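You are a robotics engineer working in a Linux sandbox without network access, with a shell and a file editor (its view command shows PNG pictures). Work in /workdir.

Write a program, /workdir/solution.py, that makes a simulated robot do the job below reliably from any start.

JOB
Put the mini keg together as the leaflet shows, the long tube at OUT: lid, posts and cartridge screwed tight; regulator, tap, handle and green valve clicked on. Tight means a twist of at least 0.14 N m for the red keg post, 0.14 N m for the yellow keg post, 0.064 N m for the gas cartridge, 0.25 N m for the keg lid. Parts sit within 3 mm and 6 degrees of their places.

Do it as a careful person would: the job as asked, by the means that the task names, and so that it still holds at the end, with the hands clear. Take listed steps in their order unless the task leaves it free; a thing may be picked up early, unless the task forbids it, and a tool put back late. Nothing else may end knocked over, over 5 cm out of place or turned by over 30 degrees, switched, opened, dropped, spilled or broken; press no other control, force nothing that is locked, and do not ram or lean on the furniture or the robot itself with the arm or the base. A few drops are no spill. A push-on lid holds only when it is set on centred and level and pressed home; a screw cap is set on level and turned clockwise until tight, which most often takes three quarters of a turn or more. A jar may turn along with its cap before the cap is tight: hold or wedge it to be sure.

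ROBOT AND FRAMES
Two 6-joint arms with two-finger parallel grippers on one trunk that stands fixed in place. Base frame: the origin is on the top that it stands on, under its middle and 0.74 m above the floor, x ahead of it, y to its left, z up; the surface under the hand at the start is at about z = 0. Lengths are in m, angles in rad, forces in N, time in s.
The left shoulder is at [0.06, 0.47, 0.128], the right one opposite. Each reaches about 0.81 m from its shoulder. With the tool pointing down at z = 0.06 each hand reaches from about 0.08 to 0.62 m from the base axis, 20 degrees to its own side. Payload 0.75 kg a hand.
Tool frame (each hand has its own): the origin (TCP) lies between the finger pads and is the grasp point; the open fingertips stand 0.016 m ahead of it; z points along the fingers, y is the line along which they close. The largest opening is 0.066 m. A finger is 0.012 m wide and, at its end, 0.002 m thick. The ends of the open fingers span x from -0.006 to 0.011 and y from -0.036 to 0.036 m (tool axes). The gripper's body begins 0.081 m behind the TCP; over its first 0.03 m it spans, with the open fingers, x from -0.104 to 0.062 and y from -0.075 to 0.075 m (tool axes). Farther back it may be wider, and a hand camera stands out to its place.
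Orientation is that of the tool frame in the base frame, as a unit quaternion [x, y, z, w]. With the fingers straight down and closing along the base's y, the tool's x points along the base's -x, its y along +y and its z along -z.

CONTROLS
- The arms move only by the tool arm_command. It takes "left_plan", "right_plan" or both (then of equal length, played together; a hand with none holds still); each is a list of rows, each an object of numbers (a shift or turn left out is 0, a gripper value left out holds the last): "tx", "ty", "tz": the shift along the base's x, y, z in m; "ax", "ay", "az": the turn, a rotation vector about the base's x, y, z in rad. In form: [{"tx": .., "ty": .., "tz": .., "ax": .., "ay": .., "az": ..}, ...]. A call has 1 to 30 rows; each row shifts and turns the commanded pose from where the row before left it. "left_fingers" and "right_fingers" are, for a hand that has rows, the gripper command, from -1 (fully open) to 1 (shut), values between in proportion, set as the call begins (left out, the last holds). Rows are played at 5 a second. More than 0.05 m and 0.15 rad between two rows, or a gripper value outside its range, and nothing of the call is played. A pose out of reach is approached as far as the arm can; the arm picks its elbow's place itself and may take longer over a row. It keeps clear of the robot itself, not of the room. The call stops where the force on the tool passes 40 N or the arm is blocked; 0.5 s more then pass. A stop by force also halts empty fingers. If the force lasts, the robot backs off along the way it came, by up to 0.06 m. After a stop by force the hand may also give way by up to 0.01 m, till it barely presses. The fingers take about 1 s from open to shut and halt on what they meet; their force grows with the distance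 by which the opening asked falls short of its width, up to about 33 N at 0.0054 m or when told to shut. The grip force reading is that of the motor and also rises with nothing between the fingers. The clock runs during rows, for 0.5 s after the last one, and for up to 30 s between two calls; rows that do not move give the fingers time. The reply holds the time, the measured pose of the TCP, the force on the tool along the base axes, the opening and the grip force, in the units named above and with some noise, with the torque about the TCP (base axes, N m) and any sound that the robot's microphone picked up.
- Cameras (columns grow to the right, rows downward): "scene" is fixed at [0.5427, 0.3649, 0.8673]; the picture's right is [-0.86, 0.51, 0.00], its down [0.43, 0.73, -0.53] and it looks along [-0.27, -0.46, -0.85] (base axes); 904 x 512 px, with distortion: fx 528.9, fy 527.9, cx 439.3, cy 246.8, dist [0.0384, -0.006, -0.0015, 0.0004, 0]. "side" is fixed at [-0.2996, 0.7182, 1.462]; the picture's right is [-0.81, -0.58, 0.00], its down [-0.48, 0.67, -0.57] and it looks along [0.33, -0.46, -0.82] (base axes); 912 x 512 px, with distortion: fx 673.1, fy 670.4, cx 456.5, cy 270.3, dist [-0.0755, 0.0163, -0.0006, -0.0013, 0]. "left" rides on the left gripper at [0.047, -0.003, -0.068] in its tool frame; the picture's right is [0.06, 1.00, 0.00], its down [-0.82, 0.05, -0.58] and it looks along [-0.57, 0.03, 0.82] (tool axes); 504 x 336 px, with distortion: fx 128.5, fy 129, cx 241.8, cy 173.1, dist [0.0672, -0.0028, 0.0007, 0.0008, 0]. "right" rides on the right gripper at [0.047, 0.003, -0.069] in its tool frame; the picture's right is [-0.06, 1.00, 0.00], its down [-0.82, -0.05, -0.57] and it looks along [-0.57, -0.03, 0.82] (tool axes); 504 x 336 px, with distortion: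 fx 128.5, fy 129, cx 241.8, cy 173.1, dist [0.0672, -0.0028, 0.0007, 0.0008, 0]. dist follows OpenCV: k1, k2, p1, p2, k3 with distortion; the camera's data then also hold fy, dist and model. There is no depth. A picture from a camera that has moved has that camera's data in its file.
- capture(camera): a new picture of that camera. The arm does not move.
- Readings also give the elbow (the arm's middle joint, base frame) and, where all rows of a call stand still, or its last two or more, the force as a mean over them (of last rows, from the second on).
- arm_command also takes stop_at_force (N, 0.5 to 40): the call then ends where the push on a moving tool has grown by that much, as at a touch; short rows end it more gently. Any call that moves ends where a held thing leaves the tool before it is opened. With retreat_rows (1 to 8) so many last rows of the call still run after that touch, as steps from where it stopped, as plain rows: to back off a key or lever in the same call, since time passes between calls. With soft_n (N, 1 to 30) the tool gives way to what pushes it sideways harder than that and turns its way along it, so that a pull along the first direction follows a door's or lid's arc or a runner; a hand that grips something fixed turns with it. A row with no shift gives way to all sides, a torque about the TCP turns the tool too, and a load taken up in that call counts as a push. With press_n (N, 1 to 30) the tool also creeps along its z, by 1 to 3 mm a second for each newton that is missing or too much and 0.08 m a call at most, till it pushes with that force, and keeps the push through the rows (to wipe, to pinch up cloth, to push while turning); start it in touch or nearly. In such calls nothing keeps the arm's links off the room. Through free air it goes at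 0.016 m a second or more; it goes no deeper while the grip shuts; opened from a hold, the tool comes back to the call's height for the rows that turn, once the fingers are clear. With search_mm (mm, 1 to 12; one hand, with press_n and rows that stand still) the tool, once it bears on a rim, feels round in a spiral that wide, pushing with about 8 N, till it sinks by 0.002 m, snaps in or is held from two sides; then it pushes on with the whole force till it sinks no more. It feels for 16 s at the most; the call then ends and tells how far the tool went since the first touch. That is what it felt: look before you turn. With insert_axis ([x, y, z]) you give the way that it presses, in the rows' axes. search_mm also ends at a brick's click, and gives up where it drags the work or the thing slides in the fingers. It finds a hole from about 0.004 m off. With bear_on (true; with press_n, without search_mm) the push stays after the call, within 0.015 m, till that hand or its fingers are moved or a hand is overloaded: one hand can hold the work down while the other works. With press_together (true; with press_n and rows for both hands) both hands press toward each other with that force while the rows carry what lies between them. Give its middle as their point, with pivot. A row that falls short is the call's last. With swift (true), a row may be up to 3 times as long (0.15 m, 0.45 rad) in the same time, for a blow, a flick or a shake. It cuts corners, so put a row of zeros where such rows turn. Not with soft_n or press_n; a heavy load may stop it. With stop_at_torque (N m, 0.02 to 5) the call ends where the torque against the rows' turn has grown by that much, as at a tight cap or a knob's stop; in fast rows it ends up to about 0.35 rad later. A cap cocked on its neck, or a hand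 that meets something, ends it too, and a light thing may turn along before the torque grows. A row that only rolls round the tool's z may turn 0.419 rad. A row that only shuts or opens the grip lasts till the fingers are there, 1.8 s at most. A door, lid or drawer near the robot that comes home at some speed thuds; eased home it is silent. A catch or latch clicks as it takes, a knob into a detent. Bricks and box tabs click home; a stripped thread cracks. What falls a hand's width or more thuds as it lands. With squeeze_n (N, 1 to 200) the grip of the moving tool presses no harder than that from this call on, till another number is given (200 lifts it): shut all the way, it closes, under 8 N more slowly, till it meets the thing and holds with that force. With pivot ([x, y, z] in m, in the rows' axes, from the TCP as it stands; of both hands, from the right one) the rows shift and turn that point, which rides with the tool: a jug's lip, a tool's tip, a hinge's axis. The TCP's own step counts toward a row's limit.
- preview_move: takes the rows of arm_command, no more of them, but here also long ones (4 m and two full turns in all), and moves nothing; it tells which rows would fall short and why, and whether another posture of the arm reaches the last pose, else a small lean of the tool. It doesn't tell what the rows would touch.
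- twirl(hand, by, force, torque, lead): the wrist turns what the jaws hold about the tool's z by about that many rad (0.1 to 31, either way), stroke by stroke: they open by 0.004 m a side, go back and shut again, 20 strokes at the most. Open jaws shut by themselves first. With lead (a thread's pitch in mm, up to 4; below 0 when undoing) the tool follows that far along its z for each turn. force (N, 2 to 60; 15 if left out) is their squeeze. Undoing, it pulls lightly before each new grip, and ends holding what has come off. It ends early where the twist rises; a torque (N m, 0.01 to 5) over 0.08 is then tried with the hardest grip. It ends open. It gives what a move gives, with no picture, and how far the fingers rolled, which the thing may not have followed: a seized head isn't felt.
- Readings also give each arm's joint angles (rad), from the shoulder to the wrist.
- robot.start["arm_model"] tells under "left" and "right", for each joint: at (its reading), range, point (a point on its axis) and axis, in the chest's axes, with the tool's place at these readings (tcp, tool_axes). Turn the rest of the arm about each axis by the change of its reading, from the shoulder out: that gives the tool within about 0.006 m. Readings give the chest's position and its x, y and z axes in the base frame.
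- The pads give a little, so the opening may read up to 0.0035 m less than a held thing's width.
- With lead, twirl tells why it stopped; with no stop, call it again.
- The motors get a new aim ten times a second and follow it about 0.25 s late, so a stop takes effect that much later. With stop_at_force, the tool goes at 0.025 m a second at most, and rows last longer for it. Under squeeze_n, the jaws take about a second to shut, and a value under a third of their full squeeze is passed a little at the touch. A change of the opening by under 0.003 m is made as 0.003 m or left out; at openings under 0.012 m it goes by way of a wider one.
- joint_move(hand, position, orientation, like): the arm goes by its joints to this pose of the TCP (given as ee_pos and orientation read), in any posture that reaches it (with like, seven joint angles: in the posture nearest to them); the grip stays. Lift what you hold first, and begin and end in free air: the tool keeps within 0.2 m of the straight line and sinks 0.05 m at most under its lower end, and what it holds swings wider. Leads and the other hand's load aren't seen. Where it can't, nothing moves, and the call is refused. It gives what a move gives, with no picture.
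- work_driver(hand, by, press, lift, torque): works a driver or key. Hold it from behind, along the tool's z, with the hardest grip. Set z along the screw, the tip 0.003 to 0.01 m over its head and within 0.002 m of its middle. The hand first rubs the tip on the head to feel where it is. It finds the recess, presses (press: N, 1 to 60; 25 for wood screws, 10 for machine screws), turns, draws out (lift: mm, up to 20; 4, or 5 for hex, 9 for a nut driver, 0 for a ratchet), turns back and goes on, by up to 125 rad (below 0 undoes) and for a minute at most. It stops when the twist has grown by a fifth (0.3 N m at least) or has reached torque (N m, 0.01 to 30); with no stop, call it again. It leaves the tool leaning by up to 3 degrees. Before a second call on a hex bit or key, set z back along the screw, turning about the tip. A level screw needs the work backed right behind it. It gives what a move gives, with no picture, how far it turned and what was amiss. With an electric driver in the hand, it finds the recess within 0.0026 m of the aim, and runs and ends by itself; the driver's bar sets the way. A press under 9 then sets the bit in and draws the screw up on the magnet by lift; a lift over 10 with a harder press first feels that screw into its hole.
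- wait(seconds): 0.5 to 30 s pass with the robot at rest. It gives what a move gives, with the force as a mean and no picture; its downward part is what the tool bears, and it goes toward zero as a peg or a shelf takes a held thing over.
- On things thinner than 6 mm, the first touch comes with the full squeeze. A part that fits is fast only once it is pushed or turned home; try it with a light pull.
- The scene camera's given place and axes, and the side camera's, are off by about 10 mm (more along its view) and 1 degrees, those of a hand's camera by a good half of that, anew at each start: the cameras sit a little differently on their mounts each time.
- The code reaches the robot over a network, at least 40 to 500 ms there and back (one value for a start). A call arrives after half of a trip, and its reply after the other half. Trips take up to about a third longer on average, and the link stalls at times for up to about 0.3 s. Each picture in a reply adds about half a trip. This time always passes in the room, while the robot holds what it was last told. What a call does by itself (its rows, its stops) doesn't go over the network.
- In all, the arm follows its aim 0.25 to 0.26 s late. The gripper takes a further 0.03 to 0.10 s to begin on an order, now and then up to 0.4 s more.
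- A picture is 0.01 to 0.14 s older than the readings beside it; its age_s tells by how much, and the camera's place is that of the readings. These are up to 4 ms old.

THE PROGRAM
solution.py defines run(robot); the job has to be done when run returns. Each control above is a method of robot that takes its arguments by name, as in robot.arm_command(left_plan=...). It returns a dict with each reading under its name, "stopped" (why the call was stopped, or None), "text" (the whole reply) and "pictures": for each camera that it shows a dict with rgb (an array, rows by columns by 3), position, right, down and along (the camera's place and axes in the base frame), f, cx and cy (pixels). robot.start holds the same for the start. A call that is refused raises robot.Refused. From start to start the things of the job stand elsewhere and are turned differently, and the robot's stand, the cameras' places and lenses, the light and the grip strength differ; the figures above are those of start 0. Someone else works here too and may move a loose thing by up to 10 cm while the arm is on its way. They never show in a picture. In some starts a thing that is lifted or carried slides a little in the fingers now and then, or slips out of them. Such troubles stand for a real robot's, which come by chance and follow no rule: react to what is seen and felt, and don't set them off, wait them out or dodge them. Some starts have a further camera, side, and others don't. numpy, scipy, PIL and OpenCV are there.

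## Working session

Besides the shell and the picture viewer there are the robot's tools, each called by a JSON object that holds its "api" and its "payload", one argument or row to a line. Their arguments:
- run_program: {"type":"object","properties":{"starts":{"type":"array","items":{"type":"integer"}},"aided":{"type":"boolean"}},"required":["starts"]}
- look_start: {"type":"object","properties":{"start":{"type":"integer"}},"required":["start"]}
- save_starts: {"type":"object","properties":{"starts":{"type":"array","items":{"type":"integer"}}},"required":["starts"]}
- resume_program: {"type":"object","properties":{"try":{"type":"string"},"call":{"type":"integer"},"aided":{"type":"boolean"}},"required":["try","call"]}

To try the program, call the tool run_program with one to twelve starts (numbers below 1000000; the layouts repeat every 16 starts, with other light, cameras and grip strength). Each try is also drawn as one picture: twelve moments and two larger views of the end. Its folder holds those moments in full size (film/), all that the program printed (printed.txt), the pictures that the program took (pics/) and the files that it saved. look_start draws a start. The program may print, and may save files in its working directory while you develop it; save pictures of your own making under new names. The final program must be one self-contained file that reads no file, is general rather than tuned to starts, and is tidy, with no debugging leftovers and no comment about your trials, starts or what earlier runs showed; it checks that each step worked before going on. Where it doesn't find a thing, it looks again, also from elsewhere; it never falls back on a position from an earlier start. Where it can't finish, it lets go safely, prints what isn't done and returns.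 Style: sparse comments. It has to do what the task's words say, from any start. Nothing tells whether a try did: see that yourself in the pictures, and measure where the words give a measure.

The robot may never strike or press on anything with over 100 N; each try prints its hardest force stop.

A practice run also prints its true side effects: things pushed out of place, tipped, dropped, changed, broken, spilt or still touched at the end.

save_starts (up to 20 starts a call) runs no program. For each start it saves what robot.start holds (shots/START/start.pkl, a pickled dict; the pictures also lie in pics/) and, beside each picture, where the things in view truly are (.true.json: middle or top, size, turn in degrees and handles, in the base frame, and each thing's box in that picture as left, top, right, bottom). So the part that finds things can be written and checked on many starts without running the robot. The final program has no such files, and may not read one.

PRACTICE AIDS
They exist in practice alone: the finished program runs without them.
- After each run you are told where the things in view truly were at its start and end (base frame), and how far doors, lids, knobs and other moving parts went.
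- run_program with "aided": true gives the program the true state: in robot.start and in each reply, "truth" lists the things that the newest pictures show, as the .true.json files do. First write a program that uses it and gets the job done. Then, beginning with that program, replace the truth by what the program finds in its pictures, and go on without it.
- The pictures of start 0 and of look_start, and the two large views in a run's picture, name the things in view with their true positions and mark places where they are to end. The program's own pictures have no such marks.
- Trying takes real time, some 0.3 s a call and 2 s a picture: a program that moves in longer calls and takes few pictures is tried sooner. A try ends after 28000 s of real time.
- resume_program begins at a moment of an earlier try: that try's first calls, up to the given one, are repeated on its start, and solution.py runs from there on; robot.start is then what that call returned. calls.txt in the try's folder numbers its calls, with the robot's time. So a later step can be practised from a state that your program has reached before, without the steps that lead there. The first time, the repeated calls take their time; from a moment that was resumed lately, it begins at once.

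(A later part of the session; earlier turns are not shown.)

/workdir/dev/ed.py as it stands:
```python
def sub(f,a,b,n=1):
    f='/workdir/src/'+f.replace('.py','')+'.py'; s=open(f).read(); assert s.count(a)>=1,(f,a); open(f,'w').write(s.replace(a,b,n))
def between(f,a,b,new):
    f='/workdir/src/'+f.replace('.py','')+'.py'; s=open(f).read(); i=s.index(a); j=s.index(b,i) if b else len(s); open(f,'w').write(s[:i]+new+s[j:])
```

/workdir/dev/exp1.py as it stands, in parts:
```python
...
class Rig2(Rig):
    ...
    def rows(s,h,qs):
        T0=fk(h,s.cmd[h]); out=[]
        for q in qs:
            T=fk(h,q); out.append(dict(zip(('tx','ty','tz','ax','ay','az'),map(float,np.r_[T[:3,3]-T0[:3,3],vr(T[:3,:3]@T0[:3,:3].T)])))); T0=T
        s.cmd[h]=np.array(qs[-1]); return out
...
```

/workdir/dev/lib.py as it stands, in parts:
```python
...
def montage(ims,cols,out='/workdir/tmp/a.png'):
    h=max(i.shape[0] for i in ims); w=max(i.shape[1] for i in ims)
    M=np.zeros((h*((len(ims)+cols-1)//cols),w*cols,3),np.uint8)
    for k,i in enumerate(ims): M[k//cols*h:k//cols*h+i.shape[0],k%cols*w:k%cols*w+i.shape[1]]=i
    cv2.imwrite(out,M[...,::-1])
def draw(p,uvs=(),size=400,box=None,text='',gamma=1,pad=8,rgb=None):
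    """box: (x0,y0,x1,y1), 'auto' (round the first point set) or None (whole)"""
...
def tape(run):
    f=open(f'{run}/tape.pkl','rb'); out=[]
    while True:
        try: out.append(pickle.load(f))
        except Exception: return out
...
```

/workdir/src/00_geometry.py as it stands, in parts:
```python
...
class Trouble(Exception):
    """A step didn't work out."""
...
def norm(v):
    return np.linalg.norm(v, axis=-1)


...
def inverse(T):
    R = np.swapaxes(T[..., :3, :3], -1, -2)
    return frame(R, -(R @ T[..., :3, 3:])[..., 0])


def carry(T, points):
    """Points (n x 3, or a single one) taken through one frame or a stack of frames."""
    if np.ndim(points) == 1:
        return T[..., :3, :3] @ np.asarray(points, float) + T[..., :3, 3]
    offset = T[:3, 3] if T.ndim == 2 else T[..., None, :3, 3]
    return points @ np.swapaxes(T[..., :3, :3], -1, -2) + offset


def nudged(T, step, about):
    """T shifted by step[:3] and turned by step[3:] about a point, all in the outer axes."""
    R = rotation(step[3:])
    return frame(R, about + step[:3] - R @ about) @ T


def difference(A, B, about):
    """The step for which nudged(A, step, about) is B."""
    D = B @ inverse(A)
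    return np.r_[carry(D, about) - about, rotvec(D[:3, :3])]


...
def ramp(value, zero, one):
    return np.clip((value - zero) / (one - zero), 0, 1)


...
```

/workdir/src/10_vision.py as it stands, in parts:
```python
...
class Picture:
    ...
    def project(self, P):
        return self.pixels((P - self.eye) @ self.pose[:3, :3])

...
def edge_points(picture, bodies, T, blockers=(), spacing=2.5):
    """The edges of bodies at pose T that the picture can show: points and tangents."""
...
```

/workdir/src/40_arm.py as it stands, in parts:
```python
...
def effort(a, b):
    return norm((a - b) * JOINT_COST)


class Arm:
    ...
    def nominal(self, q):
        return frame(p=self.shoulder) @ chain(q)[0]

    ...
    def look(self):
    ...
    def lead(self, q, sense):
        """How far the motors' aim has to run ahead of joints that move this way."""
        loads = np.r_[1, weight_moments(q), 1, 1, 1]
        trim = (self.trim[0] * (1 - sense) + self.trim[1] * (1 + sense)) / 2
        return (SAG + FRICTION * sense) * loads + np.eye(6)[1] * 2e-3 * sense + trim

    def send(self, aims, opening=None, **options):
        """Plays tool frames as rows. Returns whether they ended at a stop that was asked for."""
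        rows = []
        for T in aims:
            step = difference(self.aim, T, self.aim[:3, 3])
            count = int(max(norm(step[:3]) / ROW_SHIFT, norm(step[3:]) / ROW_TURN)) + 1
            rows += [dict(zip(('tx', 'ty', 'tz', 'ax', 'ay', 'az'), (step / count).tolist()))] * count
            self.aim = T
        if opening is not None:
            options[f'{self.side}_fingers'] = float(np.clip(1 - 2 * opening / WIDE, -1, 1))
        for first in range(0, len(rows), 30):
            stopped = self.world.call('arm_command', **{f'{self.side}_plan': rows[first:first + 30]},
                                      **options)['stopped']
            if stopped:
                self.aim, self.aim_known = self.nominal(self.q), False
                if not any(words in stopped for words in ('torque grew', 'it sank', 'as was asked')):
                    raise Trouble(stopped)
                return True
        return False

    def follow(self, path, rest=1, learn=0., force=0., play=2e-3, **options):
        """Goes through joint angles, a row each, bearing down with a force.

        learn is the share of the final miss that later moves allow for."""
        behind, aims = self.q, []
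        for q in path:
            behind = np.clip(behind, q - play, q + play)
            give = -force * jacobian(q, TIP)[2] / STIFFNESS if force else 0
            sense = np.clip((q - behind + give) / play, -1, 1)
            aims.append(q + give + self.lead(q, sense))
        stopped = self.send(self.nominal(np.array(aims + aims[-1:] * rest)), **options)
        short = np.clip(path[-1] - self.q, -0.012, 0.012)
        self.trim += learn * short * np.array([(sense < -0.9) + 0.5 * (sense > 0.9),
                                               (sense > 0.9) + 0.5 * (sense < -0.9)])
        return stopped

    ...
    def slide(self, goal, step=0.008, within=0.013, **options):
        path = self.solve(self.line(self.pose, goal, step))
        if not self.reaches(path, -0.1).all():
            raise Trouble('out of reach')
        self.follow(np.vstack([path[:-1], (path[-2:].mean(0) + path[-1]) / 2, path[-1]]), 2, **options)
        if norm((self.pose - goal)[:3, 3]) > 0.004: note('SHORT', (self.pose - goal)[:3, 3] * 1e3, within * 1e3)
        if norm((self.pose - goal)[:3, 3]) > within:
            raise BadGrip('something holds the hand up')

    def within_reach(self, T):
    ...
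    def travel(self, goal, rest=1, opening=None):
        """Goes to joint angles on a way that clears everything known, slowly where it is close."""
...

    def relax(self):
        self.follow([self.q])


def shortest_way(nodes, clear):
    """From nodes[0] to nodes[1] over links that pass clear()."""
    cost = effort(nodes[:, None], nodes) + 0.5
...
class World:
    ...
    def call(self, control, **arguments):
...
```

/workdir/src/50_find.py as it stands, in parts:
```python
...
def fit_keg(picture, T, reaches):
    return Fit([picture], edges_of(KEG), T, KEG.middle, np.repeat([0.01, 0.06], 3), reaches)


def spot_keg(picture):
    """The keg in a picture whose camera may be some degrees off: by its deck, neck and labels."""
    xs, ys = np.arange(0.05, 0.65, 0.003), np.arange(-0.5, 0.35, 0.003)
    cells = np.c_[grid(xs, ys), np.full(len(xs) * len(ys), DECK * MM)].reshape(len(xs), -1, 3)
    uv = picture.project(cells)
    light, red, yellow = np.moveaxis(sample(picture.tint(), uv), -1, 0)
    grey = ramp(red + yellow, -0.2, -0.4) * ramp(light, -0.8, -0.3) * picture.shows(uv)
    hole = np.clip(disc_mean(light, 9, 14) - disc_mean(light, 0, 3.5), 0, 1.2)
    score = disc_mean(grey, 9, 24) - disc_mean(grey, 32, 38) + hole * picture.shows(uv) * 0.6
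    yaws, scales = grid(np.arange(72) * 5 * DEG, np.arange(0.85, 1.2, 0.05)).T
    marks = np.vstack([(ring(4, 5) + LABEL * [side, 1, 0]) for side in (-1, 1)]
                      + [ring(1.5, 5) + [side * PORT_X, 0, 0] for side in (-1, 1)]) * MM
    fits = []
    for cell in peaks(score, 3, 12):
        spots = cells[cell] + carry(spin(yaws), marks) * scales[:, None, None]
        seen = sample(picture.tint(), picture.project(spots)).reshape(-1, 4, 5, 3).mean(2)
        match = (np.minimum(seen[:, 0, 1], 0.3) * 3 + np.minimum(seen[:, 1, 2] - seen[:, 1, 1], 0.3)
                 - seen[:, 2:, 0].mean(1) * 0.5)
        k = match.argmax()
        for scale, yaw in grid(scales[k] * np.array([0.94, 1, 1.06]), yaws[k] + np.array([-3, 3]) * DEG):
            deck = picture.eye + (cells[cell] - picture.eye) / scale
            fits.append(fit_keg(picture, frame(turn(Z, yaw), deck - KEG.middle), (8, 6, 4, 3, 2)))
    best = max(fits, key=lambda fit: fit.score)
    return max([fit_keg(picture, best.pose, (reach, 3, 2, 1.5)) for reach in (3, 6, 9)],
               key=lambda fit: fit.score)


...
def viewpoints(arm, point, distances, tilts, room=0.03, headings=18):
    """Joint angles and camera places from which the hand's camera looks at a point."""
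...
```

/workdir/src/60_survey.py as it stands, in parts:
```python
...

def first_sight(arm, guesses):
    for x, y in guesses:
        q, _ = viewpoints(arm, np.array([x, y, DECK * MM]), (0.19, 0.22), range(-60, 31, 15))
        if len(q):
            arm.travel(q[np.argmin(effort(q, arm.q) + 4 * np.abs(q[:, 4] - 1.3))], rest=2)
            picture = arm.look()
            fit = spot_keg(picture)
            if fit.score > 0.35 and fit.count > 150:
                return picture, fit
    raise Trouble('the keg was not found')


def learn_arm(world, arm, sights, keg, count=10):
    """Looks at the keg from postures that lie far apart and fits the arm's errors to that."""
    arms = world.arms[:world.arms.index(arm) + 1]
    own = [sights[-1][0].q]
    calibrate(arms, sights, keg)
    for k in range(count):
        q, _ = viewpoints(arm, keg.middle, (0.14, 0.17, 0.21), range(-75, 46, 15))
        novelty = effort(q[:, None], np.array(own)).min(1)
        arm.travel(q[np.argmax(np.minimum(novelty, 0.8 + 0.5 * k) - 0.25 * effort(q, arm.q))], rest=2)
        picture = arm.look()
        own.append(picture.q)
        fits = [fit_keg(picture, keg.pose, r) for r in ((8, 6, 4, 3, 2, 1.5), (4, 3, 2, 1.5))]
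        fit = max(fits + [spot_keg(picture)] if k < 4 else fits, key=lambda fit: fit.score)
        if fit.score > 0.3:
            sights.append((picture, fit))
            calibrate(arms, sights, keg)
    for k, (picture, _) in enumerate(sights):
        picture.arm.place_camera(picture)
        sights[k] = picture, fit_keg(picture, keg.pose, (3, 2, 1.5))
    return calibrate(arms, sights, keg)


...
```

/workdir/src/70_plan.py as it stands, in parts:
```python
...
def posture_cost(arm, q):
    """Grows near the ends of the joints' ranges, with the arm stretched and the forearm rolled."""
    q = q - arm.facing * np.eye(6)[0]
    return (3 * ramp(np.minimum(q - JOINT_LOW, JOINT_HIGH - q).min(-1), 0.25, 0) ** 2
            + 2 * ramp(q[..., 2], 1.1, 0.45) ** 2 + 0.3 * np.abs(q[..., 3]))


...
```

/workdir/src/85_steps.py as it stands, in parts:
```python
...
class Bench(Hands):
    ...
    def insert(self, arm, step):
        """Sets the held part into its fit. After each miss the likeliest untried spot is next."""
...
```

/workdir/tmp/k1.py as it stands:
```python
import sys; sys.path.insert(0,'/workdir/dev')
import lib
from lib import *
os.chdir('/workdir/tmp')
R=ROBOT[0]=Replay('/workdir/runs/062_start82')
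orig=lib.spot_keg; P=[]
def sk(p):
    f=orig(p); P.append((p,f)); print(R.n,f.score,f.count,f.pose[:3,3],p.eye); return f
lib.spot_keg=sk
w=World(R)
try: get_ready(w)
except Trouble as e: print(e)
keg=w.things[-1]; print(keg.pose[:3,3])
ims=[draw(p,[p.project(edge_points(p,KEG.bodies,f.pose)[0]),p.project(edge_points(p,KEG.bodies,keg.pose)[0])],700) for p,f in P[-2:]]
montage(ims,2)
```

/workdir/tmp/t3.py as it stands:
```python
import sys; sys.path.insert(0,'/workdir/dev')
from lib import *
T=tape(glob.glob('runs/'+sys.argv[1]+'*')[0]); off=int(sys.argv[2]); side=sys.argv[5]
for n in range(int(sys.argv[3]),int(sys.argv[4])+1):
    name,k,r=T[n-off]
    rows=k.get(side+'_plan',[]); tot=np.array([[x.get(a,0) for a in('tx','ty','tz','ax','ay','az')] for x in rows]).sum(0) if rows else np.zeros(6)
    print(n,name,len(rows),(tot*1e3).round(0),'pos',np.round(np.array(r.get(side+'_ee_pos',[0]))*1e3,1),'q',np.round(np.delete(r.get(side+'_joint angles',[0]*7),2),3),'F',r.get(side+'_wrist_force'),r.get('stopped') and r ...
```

```bash
cd /workdir && awk '$1>=327 && $1<=350' runs/062_start80/log.txt | cut -c1-200; python tmp/t3.py 062_start80 0 327 340 right | grep -v capture | cut -c1-200; echo; awk '$1>=869 && $1<=900' runs/062_start83/log.txt | cut -c1-200; python tmp/t3.py 062_start83 0 876 890 right | grep -v capture| cut -c1-200
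```

```text
 327 keg 0.54 340 [-1.1 0.4 0.4 -6.5 0.4 3.1]
 327 TRUTH lid [0.0 0.0 125.0] yaw 109.00 tilt 0 keg [326.0 -63.0 63.0] -90.00 0 
 327 SAVED 2 t 642.50
 327 ==== green valve right cost inf lean -172.50 depth 13.50 at [0.0 -0.0 16.0] yaw 0.00
 327 relay 9.03 7.43 right 105.00 [429.5 -466.9 8.7]
 329 fit 0.74 0.59 [-0.1 0.8 -0.5 -0.1 0.1 -18.3]
 331 fit 0.75 0.61 [-0.2 0.2 -0.3 0.1 -0.1 5.2]
 334 SHORT [3.6 -3.0 13.9] 13.00
 334 TROUBLE something holds the hand up
 340 keg 0.53 333 [-0.1 0.9 0.5 -0.8 -15.2 -6.7]
 347 look green valve [456.2 -72.0 9.8] 0.72 0.57 [456.7 -73.0 10.8] -0.00 err [-2, -4, 2] tilt 90
 347 ==== green valve right cost inf lean -172.50 depth 13.50 at [0.0 -0.0 16.0] yaw 0.00
 347 relay 11.91 10.32 right 97.50 [429.5 -466.8 8.7]
 349 fit 0.73 0.59 [-1.1 0.3 -1.1 -0.0 0.1 -9.3]
328 arm_command 17 [ 124.   14. -165.  -35.    3.  326.] pos [462.2 -73.5  48. ] q [ 0.693  0.782  0.984  0.253  1.307 -1.407] F [-0.3, -0.4, 0.6] None
330 arm_command 6 [ -2.   5. -18.   0.   1. -22.] pos [460.3 -68.2  32.6] q [ 0.7    0.803  0.997  0.264  1.272 -1.396] F [2.6, 0.4, 9.9] None
332 arm_command 2 [-2.  1. -4. -0.  4.  3.] pos [460.5 -68.   32.7] q [ 0.698  0.801  1.     0.265  1.269 -1.396] F [1.4, -1.7, 15.2] None
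333 arm_command 2 [-2.  1. -4. -1.  4.  3.] pos [460.7 -67.8  33.1] q [ 0.698  0.799  1.004  0.267  1.262 -1.398] F [-2.3, -5.4, 14.2] None
334 arm_command 5 [  3.  -0.  -2.  -1. -11.   2.] pos [461.3 -67.3  33.4] q [ 0.698  0.798  1.004  0.267  1.257 -1.403] F [-1.9, -5.6, 18.4] None
335 arm_command 2 [  6.  -2.  25.  28. -19.  -5.] pos [461.2 -68.   35.5] q [ 0.698  0.798  0.998  0.264  1.267 -1.4  ] F [-3.4, -2.3, -1.8] None
336 arm_command 1 [0. 0. 0. 0. 0. 0.] pos [462.  -67.1  35.9] q [ 0.698  0.798  0.998  0.265  1.264 -1.401] F [2.7, 3.6, 1.2] None
337 arm_command 7 [  6.  -7.  40.  10. -18.  -4.] pos [464.9 -73.7  62.5] q [ 0.688  0.766  0.963  0.258  1.33  -1.4  ] F [0.6, 1.0, -3.7] None
338 arm_command 0 [0. 0. 0. 0. 0. 0.] pos [465.1 -73.4  63.3] q [ 0.688  0.766  0.962  0.258  1.33  -1.4  ] F [0.8, 1.0, -2.6] None
339 arm_command 12 [-128.   -6.  129.  -17.   24.   45.] pos [343.5 -75.8 203.4] q [ 0.85   0.361  1.18   0.237  1.491 -1.222] F [5.8, 5.6, 3.0] None

 869 keg 0.63 309 [-0.7 -0.4 0.9 -4.6 -4.9 -12.3]
 869 TRUTH red post [-58.1 -0.0 129.0] yaw 145.00 tilt 0 keg [317.0 -113.0 63.0] -93.00 0 
 869 SAVED 8 t 1336.70
 875 keg 0.58 262 [-0.3 0.4 1.0 -3.6 -4.2 6.2]
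 875 keg 0.56 255 [-0.7 0.2 0.2 8.3 7.9 -11.4]
 875 keg 0.54 333 [1.1 -0.9 0.0 3.2 1.8 9.9]
 875 sits poppet 0.23 0.42 3 [0.1 0.0 0.3 4.4 -0.6 -0.0]
 875 TRUTH poppet [58.1 0.0 132.0] yaw -160.00 tilt 0 keg [317.0 -113.0 63.0] -93.00 0 
 875 ==== yellow post right cost 0.02 lean 15.00 depth 8.00 at [-0.0 0.0 25.0] yaw 90.00
 878 fit 0.64 0.51 [-0.4 -0.5 -0.3 1.1 0.4 -0.0]
 880 fit 0.69 0.58 [0.4 0.4 -0.7 0.1 -0.1 0.0]
 882 fit 0.69 0.57 [0.1 0.3 0.0 0.0 -0.5 -0.8]
 886 TROUBLE stopped in row 1 (right hand): the force on the tool passed its limit at 40 N (the readings are from after the stop); the commanded pose is now the measured one
 892 keg 0.56 348 [0.3 -0.2 0.8 1.7 0.1 6.7]
 899 look yellow post [223.4 -237.0 16.9] 0.74 0.68 [223.4 -236.9 17.9] 1.00 err [-3, 1, 1] tilt 0
876 joint_move 0 [0. 0. 0. 0. 0. 0.] pos [ 280.6 -178.7  210.7] q [ 1.121 -0.236  1.981 -0.431  1.026  0.843] F [-0.3, -1.2, -1.3] None
877 arm_command 11 [ -72.  -29. -127. -204.  207.  684.] pos [ 209.1 -207.6   92.3] q [ 1.073 -0.239  2.332 -0.044  0.771 -0.024] F [0.4, 0.9, 2.0] None
879 arm_command 6 [ 14. -33. -26.   5.  -4.   2.] pos [ 221.9 -241.5   61.8] q [ 0.948 -0.243  2.452  0.017  0.661 -0.197] F [2.5, 3.6, -0.2] None
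881 arm_command 6 [  1.   5. -21.  -6.   7.   4.] pos [ 224.3 -236.3   43.7] q [ 0.953 -0.176  2.468  0.016  0.574 -0.188] F [1.5, 0.4, 2.9] None
883 arm_command 5 [  1.   3. -10.   0.  -0.   2.] pos [ 226.1 -233.9   34.6] q [ 0.953 -0.143  2.475  0.014  0.531 -0.195] F [-0.3, 0.3, 2.0] None
884 arm_command 2 [-1. -0. -1.  0.  4. -3.] pos [ 224.5 -233.9   33.1] q [ 0.953 -0.138  2.477  0.028  0.529 -0.204] F [0.4, 0.0, 2.0] None
885 arm_command 2 [ 1.  0.  0.  1. -4.  2.] pos [ 224.7 -233.8   32.9] q [ 0.953 -0.138  2.477  0.028  0.527 -0.204] F [0.3, 0.0, 3.1] None
886 arm_command 1 [0. 0. 0. 0. 0. 0.] pos [ 225.5 -233.2   34. ] q [ 0.951 -0.141  2.475  0.028  0.527 -0.202] F [0.2, -0.6, 1.0] stopped in row 1 (right hand):
887 arm_command 2 [ 2.  3.  4. 12. -9. -0.] pos [ 225.6 -233.3   34.1] q [ 0.955 -0.141  2.475  0.019  0.527 -0.195] F [0.4, -0.2, -2.1] None
888 arm_command 1 [ 0. -0. -0.  0.  0.  0.] pos [ 225.2 -232.8   34.2] q [ 0.953 -0.141  2.475  0.03   0.527 -0.204] F [1.2, 1.2, -1.6] None
889 arm_command 7 [-2. -5. 30.  6. -8. -3.] pos [ 222.5 -238.6   62.5] q [ 0.949 -0.243  2.454  0.021  0.642 -0.201] F [0.3, -0.7, -3.5] None
890 arm_command 0 [0. 0. 0. 0. 0. 0.] pos [ 222.7 -238.4   62.8] q [ 0.949 -0.243  2.454  0.021  0.642 -0.201] F [1.0, -0.5, -2.9] None
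```

```bash
cd /workdir && awk '$1>=392 && $1<=762' runs/062_start85/log.txt | grep -v ' keg ' | cut -c1-330
```

```text
 392 flange 0.92 0.02 [2.1 -2.7 0.0]
 392 SAVED 4 t 788.80
 392 ==== long tube right cost 4.10 lean -60.00 depth 8.00 at [0.0 -0.0 84.0] yaw 150.00
 395 fit 0.78 0.75 [1.3 0.9 0.5 -0.9 -0.3 0.3]
 397 fit 0.78 0.73 [-0.1 -0.1 -0.2 -0.6 0.6 0.4]
 399 shut 6.50 7.60 33.30
 401 load 1 0.67 [-0.3 0.0 0.2 1.2 -3.8 2.1] slid 0.68 [-0.9 -0.1 -0.2 -0.1 -54.0 15.4] 6.50
 402 watch 5.28 [-87.9 73.7 96.6] 63.26
 406 load 2 0.69 [-0.6 0.1 1.2 1.1 -10.9 2.5] slid 0.70 [-0.7 0.1 1.6 1.4 -17.4 3.6] 6.50
 409 load 2 0.66 [-0.1 0.3 0.6 1.5 7.2 2.4] slid 0.67 [-0.2 0.3 0.8 0.9 5.1 1.5] 6.50
 418 touch -0.0/-3.3/0.5 0.0/-1.9/0.5 -0.0/-0.5/0.4 -0.1/1.4/0.2 0.1/3.2/0.3 0.1/4.3/0.5 True
 418 try [0.0 0.0] from [-0.0 -0.2 107.7] to [0.1 0.5 104.1] mouth 104.00 [-3.1 -1.9 6.7] False
 422 load 2 0.65 [-0.5 0.2 1.7 1.9 -0.0 3.5] slid 0.70 [-1.5 0.4 3.7 1.9 -37.9 7.7] 6.50
 439 touch 3.3/-0.5/0.2 2.1/-0.2/0.1 0.1/-1.9/0.1 -0.3/0.2/0.3 -0.7/1.3/0.3 -0.9/1.1/1.5 s-0.9/1.0/1.4 s-0.9/1.0/1.5 -0.9/3.1/1.5 True
 439 try [0.0 -0.2] from [0.3 -0.0 109.9] to [-0.7 1.0 103.1] mouth 104.00 [-3.3 -1.3 4.5] False
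 442 load 2 0.64 [-0.2 0.3 1.0 2.8 -9.1 6.1] slid 0.69 [-1.2 0.4 3.4 1.7 -26.1 6.6] 6.50
 464 touch 2.5/-0.1/0.7 s1.2/-2.6/0.8 0.8/-1.5/0.9 s0.6/-1.6/0.9 s0.4/-1.8/0.9 -0.3/0.4/0.8 s-0.3/-0.2/0.9 s-0.3/-0.2/0.9 -0.3/1.7/1.0 s-0.3/1.6/1.0 s-0.3/1.5/1.0 -0.2/2.6/1.0 s-0.3/1.1/1.1 s-0.4/0.9/1.1 -0.4/3.3/0.9 s-0.4/3.2/0.9 s-0.4/3.1/0.9 -0.4/4.4/0.9 True
 464 try [0.0 -0.5] from [0.2 -0.5 108.2] to [-0.5 0.3 103.6] mouth 104.00 [-3.4 -1.0 6.3] False
 468 load 2 0.66 [0.1 0.3 0.5 3.0 -0.8 5.4] slid 0.67 [0.0 0.3 0.6 3.4 -3.3 6.0] 6.50
 489 touch 3.9/3.3/0.7 s2.6/1.3/0.6 2.6/3.0/0.7 s2.0/2.5/0.7 s1.9/2.3/0.7 1.1/3.2/0.4 0.5/4.0/0.5 -0.0/3.3/0.4 -0.1/4.1/0.8 s-0.1/4.1/0.8 s-0.1/3.4/1.0 -0.1/5.1/1.4 s-0.1/3.8/1.4 s-0.1/3.3/1.3 -0.1/5.5/1.3 True
 489 try [0.2 -0.5] from [-0.2 -0.2 108.6] to [-0.4 0.7 103.9] mouth 104.00 [-2.5 -0.6 6.8] False
 492 load 2 0.69 [0.2 0.3 0.4 2.0 -12.5 5.2] slid 0.70 [0.0 0.3 0.6 2.3 -15.7 5.8] 6.50
 508 touch 4.3/4.1/0.6 2.0/2.1/0.5 1.0/2.3/0.6 0.6/3.9/0.6 s0.1/3.1/0.5 -0.0/5.2/0.5 0.0/3.6/0.8 s0.0/3.5/0.8 -0.0/5.0/1.0 s-0.1/3.9/1.1 s-0.1/3.8/1.2 -0.0/5.7/1.4 True
 508 try [0.2 -0.8] from [0.3 -0.6 108.6] to [0.0 0.6 104.0] mouth 104.00 [-2.6 -1.8 8.7] False
 512 load 2 0.67 [-0.1 0.3 1.3 1.9 -11.9 4.8] slid 0.68 [-0.5 0.3 2.0 1.4 -22.4 4.6] 6.50
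 529 touch 1.8/-3.2/0.5 0.7/-2.9/0.4 0.4/-1.6/0.4 -1.0/-2.2/0.7 s-1.0/-2.9/0.8 -1.0/-0.7/0.8 -1.0/1.5/0.8 -0.8/1.6/0.9 -0.8/2.7/1.4 s-0.8/2.6/1.5 s-0.8/2.4/1.2 -0.8/4.5/1.2 True
 529 try [0.2 -1.0] from [0.3 -1.0 109.5] to [0.2 0.2 103.2] mouth 104.00 [-3.2 -1.5 6.3] False
 533 load 2 0.70 [0.6 0.2 -0.8 1.9 -28.2 7.7] slid 0.70 [0.6 0.2 -0.9 1.3 -29.0 8.0] 6.50
 552 touch s1.7/-1.3/0.8 s1.4/-1.0/0.6 1.1/0.6/1.0 s0.5/-1.6/1.0 s0.5/-1.6/1.0 0.6/0.1/1.0 s0.6/-1.8/0.8 s0.5/-1.6/0.9 0.6/0.4/1.0 s0.6/0.4/1.0 s0.6/0.2/0.9 0.6/2.5/0.2 0.6/4.3/0.1 True
 552 try [0.2 -1.0] from [-0.6 -1.5 107.1] to [0.3 -1.1 104.6] mouth 104.00 [-2.3 -1.1 4.8] False
 555 load 2 0.52 [0.9 0.3 0.1 -5.5 16.0 -7.8] slid 0.56 [-0.2 0.3 2.8 -5.7 -1.5 -12.1] 6.50
 555 upright 2.64
 586 touch s3.6/0.4/0.7 s3.6/-0.1/0.8 3.7/1.8/1.0 s3.0/0.3/0.8 s3.0/0.3/0.8 2.2/0.7/0.7 s2.1/0.5/0.7 s2.1/0.6/0.6 2.1/2.7/0.6 2.1/4.1/0.5 2.2/3.4/0.5 2.2/5.2/0.6 s2.2/5.2/0.6 s2.2/5.2/0.6 2.2/6.2/1.2 s2.2/6.1/1.3 s2.1/5.4/1.3 2.1/7.5/1.3 s2.2/7.2/1.2 s2.2/7.3/1.2 2.2/9.2/0.9 True
 586 try [-0.8 -1.2] from [-1.5 -1.4 108.4] to [-1.3 -0.5 106.2] mouth 104.00 [-2.1 0.2 8.1] False
 590 load 2 0.63 [0.7 0.2 -0.0 -1.1 -5.0 -2.1] slid 0.65 [0.6 0.2 0.1 -0.6 -9.1 -2.0] 6.50
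 590 upright 1.51
 606 touch 4.0/2.7/1.4 s3.4/1.6/1.3 2.4/2.1/1.3 s2.2/2.1/1.4 s1.8/2.2/1.2 0.2/1.4/0.6 0.2/3.4/0.5 0.1/5.0/0.5 True
 606 try [1.5 -0.5] from [1.8 -0.5 109.1] to [1.9 -0.7 104.1] mouth 104.00 [-0.9 -1.0 3.0] False
 616 load 2 0.63 [0.6 0.1 -0.8 0.5 -33.1 2.1] slid 0.64 [0.6 0.1 -1.0 0.6 -35.1 3.3] 6.50
 616 upright 1.78
 635 touch s3.6/0.2/0.3 2.7/0.6/0.5 2.5/2.8/0.9 s2.4/2.7/0.9 s0.4/-1.1/0.9 0.4/1.1/1.0 s0.4/1.1/1.1 s0.4/0.7/1.0 0.6/1.5/0.4 0.6/3.4/0.3 0.6/3.4/0.4 0.5/4.7/0.5 True
 635 try [-0.2 -1.5] from [-0.8 -1.3 108.6] to [-0.6 -1.2 104.5] mouth 104.00 [-2.9 -1.7 5.5] False
 639 load 2 0.64 [0.5 0.2 0.3 1.0 -22.8 3.5] slid 0.64 [0.2 0.3 -0.0 0.4 -47.7 6.0] 6.50
 659 touch s5.1/1.9/0.9 s4.9/1.3/0.7 4.6/2.6/0.7 s4.6/2.6/0.7 s3.6/1.0/0.4 3.1/2.3/0.4 1.9/1.9/0.5 0.9/2.1/0.6 -0.1/2.5/0.6 s-0.4/1.5/0.4 -0.3/3.5/0.4 -0.4/3.4/0.3 -0.3/4.7/0.4 -0.3/6.1/0.5 True
 659 try [1.5 1.0] from [2.2 1.4 109.1] to [1.5 1.5 103.7] mouth 104.00 [-1.7 -1.6 5.0] False
 662 load 2 0.64 [-0.0 -0.0 0.4 0.1 -62.3 5.3] slid 0.65 [-0.2 0.0 0.7 -0.8 -71.1 6.8] 6.50
 679 touch s3.0/-1.3/0.8 s2.9/-1.5/0.7 1.9/-1.0/0.9 s1.5/-2.4/0.6 s1.5/-2.5/0.6 0.4/-2.1/0.3 0.2/0.1/0.6 s-0.3/0.0/0.3 -0.5/1.5/0.3 -0.8/3.4/0.3 True
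 679 try [0.8 -1.8] from [-0.4 -1.7 108.7] to [1.0 -1.7 103.2] mouth 104.00 [-3.0 -2.2 4.1] False
 680 TROUBLE the long tube does not go in
 685 load 1 0.68 [0.6 0.1 0.3 -3.9 -15.3 -10.4] slid 0.74 [-0.1 0.1 0.8 0.4 -59.2 -4.3] 6.50
 697 look long tube [428.2 -382.0 53.1] 0.78 0.73 [425.9 -385.7 54.4] 1.00 err [3, 1, 1] tilt 0
 697 ==== long tube right cost 0.01 lean 7.50 depth 8.00 at [-0.0 0.0 84.0] yaw 135.00
 699 fit 0.53 0.39 [1.0 -0.2 -2.1 1.0 1.7 -0.0]
 701 fit 0.65 0.56 [-0.4 0.4 1.5 -2.4 -0.5 -0.3]
 703 fit 0.70 0.63 [-0.1 -0.1 0.4 -1.1 -0.5 0.2]
 709 shut 6.50 7.60 33.70
 711 load 1 0.76 [-0.4 0.0 -0.2 -0.7 1.4 0.1] slid 0.76 [-0.6 0.0 -0.0 -0.7 2.9 0.1] 6.50
 712 watch 4.94 [53.3 146.3 90.3] 79.15
 715 load 2 0.69 [0.3 -0.0 -0.9 -1.1 3.6 0.2] slid 0.69 [0.6 -0.0 -1.1 -0.6 1.8 0.1] 6.50
 718 load 2 0.56 [0.5 -0.1 -0.8 0.3 20.6 -0.1] slid 0.57 [0.6 -0.1 -0.9 0.0 19.2 -0.0] 6.50
 718 upright 1.55
 731 touch s4.2/1.4/0.3 3.8/2.4/0.2 2.5/2.1/0.3 1.4/2.2/0.4 1.2/3.0/0.3 1.1/4.7/0.3 True
 731 try [0.0 0.0] from [0.2 0.7 108.3] to [-0.3 0.1 105.1] mouth 104.00 [-0.9 -2.0 3.5] False
 734 load 2 0.61 [0.6 0.0 -1.2 2.2 1.9 -0.3] slid 0.62 [0.8 -0.0 -1.5 2.2 0.4 -0.3] 6.50
 750 touch s4.4/1.5/0.2 1.6/-1.5/1.3 1.6/0.2/1.2 s1.6/0.1/1.2 s0.7/-1.4/0.2 -0.7/-2.2/0.5 -0.7/-0.3/0.5 -1.1/1.0/0.5 -3.8/-1.7/0.4 False
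 752 try [0.2 0.0] from [0.1 -0.8 108.3] to [0.5 0.0 91.6] mouth 104.00 [-1.8 -4.7 -0.2] True
 754 load 2 0.62 [0.2 -0.0 -0.8 4.7 7.0 -1.0] slid 0.63 [0.0 -0.0 -0.5 4.7 11.1 -0.1] 6.50
 754 IN seen [0.4 -0.4 90.7]
 755 sink 19.74 [-0.6 -0.4 -18.7] [3.6 4.8 0.7]
 756 sink 39.48 [-0.7 -0.1 -40.0] [-1.2 -0.3 1.8]
 757 sink 59.22 [-0.6 0.5 -57.2] [-1.5 -1.7 10.2]
 762 flange 0.82 0.18 [0.9 1.8 0.0]
 762 SAVED 5 t 1230.00
 762 ==== poppet right cost 0.44 lean 15.00 depth 11.00 at [-0.0 0.0 17.0] yaw 90.00
```

```bash
cd /workdir && cat >> tmp/k1.py <<'E'
p,f=P[-1]
dice=np.random.default_rng(0); best=f
for k in range(60):
    T=nudged(best.pose,dice.normal(size=6)*[.004,.004,.006,.05,.05,.03],carry(best.pose,KEG.middle))
    g=fit_keg(p,T,(6,4,3,2,1.5))
    if g.score>best.score: best=g; print(k,g.score,difference(f.pose,g.pose,f.about))
print(difference(keg.pose,best.pose,f.about), inverse(p.arm.told_mount)@p.arm.seen_mount)
ims=[draw(p,[p.project(edge_points(p,KEG.bodies,x.pose,spacing=4)[0])],700,(150,0,320,170)) for x in (f,best)]
montage(ims,2)
E
python tmp/k1.py
```

```text
7 0.659922076623931 374 [ 0.3193 -0.0521 -0.0012] [ 0.2832 -0.1945  0.2781]
9 0.6540050046265332 407 [ 0.3354 -0.0583  0.0004] [ 0.2628 -0.1887  0.2619]
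11 0.6582449590448316 387 [ 0.332  -0.0595 -0.0014] [ 0.3016 -0.2382  0.2185]
13 0.580046822220358 368 [ 0.3347 -0.0564  0.0013] [ 0.3005 -0.0849  0.2785]
15 0.555712381992813 367 [ 0.3303 -0.0591 -0.0041] [ 0.3666 -0.0293  0.2778]
31 0.3022888647641411 376 [ 0.3117 -0.0671 -0.008 ] [0.3605 0.0969 0.2693]
33 0.34293853099376376 383 [ 0.3151 -0.0597 -0.003 ] [0.3605 0.0969 0.2696]
the keg was not found
[ 0.3337 -0.0564  0.    ]
0 0.34514656866261817 [ 0.0001  0.0001  0.0002  0.0001 -0.0017 -0.0041]
1 0.3968130270122283 [ 0.0013  0.0054  0.0019 -0.0359  0.      0.013 ]
2 0.4136579545702458 [ 0.0002  0.0049  0.0008 -0.0418  0.0047  0.0209]
3 0.6045310929465556 [ 0.0022  0.0076  0.0045  0.0074 -0.0163  0.    ]
4 0.6050220457480765 [ 0.0022  0.0076  0.0046  0.0074 -0.0162 -0.0012]
5 0.605490654753625 [ 0.0022  0.0076  0.0045  0.0074 -0.0162 -0.0005]
9 0.6058203253368392 [ 0.0022  0.0076  0.0046  0.0074 -0.0165 -0.001 ]
21 0.6062801977503559 [ 0.0022  0.0076  0.0045  0.007  -0.0168 -0.0004]
40 0.6068155334058979 [ 0.0023  0.0076  0.0046  0.0078 -0.0154 -0.002 ]
57 0.6088005936690605 [ 0.0023  0.0076  0.0045  0.007  -0.0159  0.0004]
[-0.0097  0.0062  0.0018 -0.0118  0.0441  0.0269] [[ 0.9999 -0.0115  0.0029 -0.0044]
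 [ 0.0115  0.9999 -0.0071  0.0055]
 [-0.0028  0.0071  1.     -0.0042]
 [ 0.      0.      0.      1.    ]]
```

View /workdir/tmp/a.png

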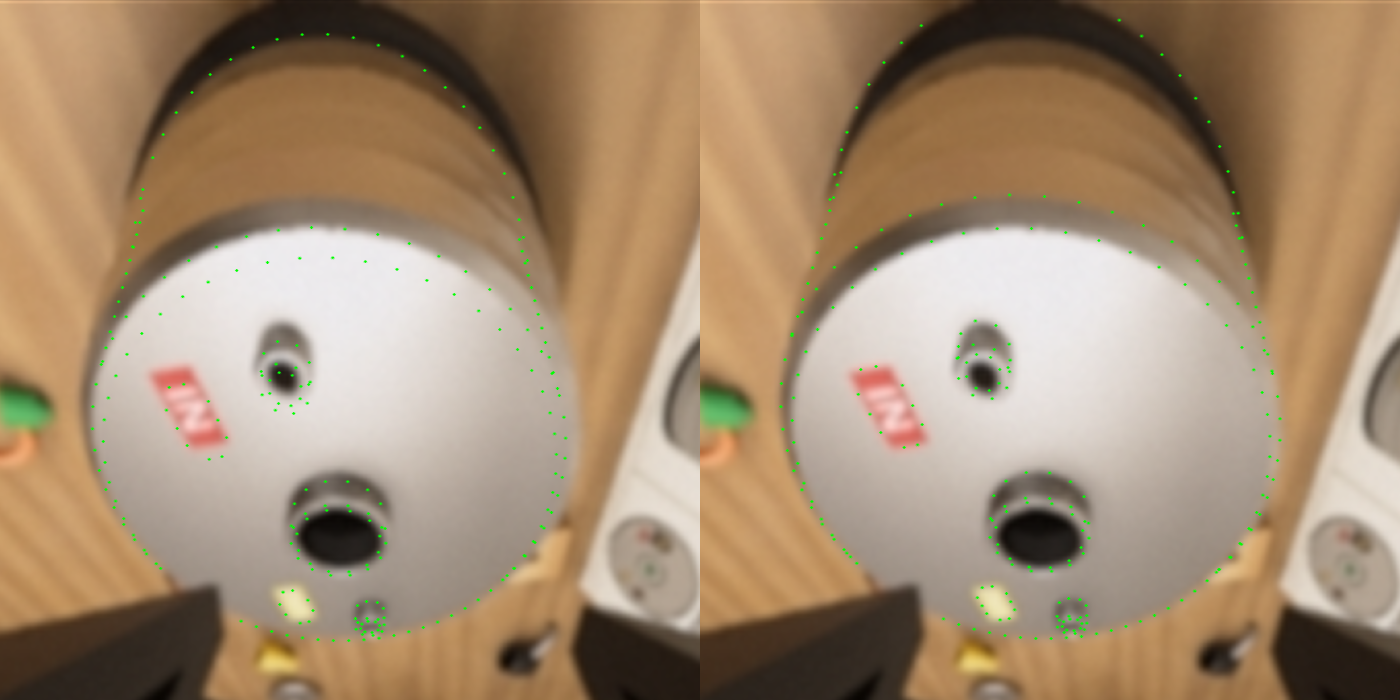

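```bash
cd /workdir && cat dev/ed.py && python - <<'E'
import sys; sys.path.insert(0,'dev')
from ed import *
sub('50_find.py','''def spot_keg(picture):''','''def polished(picture, fit):
    """A poor fit of the keg may have caught the wrong rim, so it is tried again from nearby."""
    for step in np.random.default_rng(0).normal(size=(30, 6)) * [4 * MM, 4 * MM, 6 * MM, 0.05, 0.05, 0.03]:
        if fit.score < 0.5:
            other = fit_keg(picture, nudged(fit.pose, step, fit.about), (6, 4, 3, 2, 1.5))
            fit = other if other.score > fit.score else fit
    return fit


def spot_keg(picture):''')
sub('50_find.py','''    return max([fit_keg(picture, best.pose, (reach, 3, 2, 1.5)) for reach in (3, 6, 9)],
               key=lambda fit: fit.score)
''','''    fits = [fit_keg(picture, best.pose, (reach, 3, 2, 1.5)) for reach in (3, 6, 9)]
    return polished(picture, max(fits, key=lambda fit: fit.score))
''')
between('60_survey.py','def first_sight','def learn_arm','''def first_sight(arm, guesses):
    tried = [arm.q + 9]
    for x, y in guesses * 2:
        q, _ = viewpoints(arm, np.array([x, y, DECK * MM]), (0.19, 0.22), range(-60, 31, 15))
        if len(q):
            stale = ramp(effort(q[:, None], np.array(tried)).min(1), 1, 0)
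            tried.append(q[np.argmin(effort(q, arm.q) + 4 * np.abs(q[:, 4] - 1.3) + 5 * stale)])
            arm.travel(tried[-1], rest=2)
            picture = arm.look()
            fit = spot_keg(picture)
            if fit.score > 0.38 and fit.count > 150:
                return picture, fit
    raise Trouble('the keg was not found')


''')
sub('60_survey.py','''        fit = max(fits + [spot_keg(picture)] if k < 4 else fits, key=lambda fit: fit.score)
''','''        fit = polished(picture, max(fits + [spot_keg(picture)] if k < 4 else fits, key=lambda fit: fit.score))
''')
between('40_arm.py','        for first in range(0, len(rows), 30):','    def follow','''        for first in range(0, len(rows), 30):
            reply = self.world.call('arm_command', **{f'{self.side}_plan': rows[first:first + 30]}, **options)
            if reply['stopped']:
                self.aim, self.aim_known = self.nominal(self.q), False
                if not any(words in reply['stopped'] for words in ('torque grew', 'it sank', 'as was asked')):
                    raise Trouble(reply['stopped'])
                return True
            if 'out of reach' in reply['text']:
                self.guess_aim()
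                if first + 30 < len(rows):
                    raise Trouble('out of reach')
        return False

    def guess_aim(self):
        """Takes it that the robot holds the pose at which the hand hangs freely."""
        self.aim, self.aim_known = self.nominal(self.q + self.lead(self.q, 0)), False

''')
sub('40_arm.py','''    def relax(self):
        self.follow([self.q])
''','''    def relax(self):
        q = self.q
        self.follow([q])
        if np.abs(self.q - q).max() > 0.022:
            self.guess_aim()
''')
sub('40_arm.py','''        if norm((self.pose - goal)[:3, 3]) > within:
            raise''','''        if norm((self.pose - goal)[:3, 3]) > within:
            self.aim_known = False
            raise''')
sub('70_plan.py','''            + 2 * ramp(q[..., 2], 1.1, 0.45) ** 2 + 0.3 * np.abs(q[..., 3]))''','''            + 2 * ramp(q[..., 2], 1.1, 0.45) ** 2 + 3 * ramp(q[..., 2], 2.45, 2.7) ** 2 + 0.3 * np.abs(q[..., 3]))''')
sub('70_plan.py','with the arm stretched and the forearm rolled','with the arm stretched or folded and the forearm rolled')
E
cat > tmp/r1.py <<'E'
import sys; sys.path.insert(0,'/workdir/dev')
from lib import *
# how far do joints move in 2-row calls with small shift (relax candidates)
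import collections
for run in sorted(glob.glob('runs/062*'))+sorted(glob.glob('runs/050*')):
    T=tape(run); last={}; out=[]
    for n,(c,k,r) in enumerate(T):
        for side in('left','right'):
            if side+'_joint angles' in r:
                q=np.array(r[side+'_joint angles'])
                if side+'_plan' in k and side+'_fingers' in k and n>1 and side+'_plan' in T[n-1][1] and len(T[n-1][1][side+'_plan'])==2 and k[side+'_fingers']<1: out.append((round(last[side+'d'],3),n-1))
                if side in last: last[side+'d']=np.abs(q-last[side]).max()
                last[side]=q
    print(run,sorted(out)[-5:])
E
python tmp/r1.py | cut -c1-200; grep -n "def between" -A8 dev/ed.py
```

```text
def sub(f,a,b,n=1):
    f='/workdir/src/'+f.replace('.py','')+'.py'; s=open(f).read(); assert s.count(a)>=1,(f,a); open(f,'w').write(s.replace(a,b,n))
def between(f,a,b,new):
    f='/workdir/src/'+f.replace('.py','')+'.py'; s=open(f).read(); i=s.index(a); j=s.index(b,i) if b else len(s); open(f,'w').write(s[:i]+new+s[j:])
runs/062_start80 [(np.float64(0.014), 1167), (np.float64(0.014), 1207), (np.float64(0.016), 744), (np.float64(0.016), 1142), (np.float64(0.033), 765)]
runs/062_start81 [(np.float64(0.011), 899), (np.float64(0.014), 1118), (np.float64(0.022), 1161), (np.float64(0.028), 1145), (np.float64(0.031), 1132)]
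runs/062_start82 []
runs/062_start83 [(np.float64(0.005), 434), (np.float64(0.007), 722), (np.float64(0.007), 779), (np.float64(0.009), 650), (np.float64(0.009), 887)]
runs/062_start84 [(np.float64(0.004), 974), (np.float64(0.004), 1084), (np.float64(0.005), 1171), (np.float64(0.007), 317), (np.float64(0.007), 1229)]
runs/062_start85 [(np.float64(0.004), 988), (np.float64(0.005), 388), (np.float64(0.005), 831), (np.float64(0.005), 1141), (np.float64(0.01), 884)]
runs/050_start71 [(np.float64(0.005), 1139), (np.float64(0.005), 1385), (np.float64(0.006), 829), (np.float64(0.007), 200), (np.float64(0.011), 294)]
runs/050_start72 [(np.float64(0.009), 1169), (np.float64(0.011), 396), (np.float64(0.013), 1187), (np.float64(0.014), 694), (np.float64(0.021), 1203)]
runs/050_start73 [(np.float64(0.007), 1394), (np.float64(0.007), 1558), (np.float64(0.007), 1634), (np.float64(0.012), 1414), (np.float64(0.014), 1434)]
runs/050_start74 [(np.float64(0.017), 682), (np.float64(0.017), 720), (np.float64(0.021), 708), (np.float64(0.03), 643), (np.float64(0.033), 735)]
runs/050_start75 [(np.float64(0.007), 299), (np.float64(0.007), 621), (np.float64(0.008), 583), (np.float64(0.008), 1052), (np.float64(0.012), 411)]
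3:def between(f,a,b,new):
4-    f='/workdir/src/'+f.replace('.py','')+'.py'; s=open(f).read(); i=s.index(a); j=s.index(b,i) if b else len(s); open(f,'w').write(s[:i]+new+s[j:])
```

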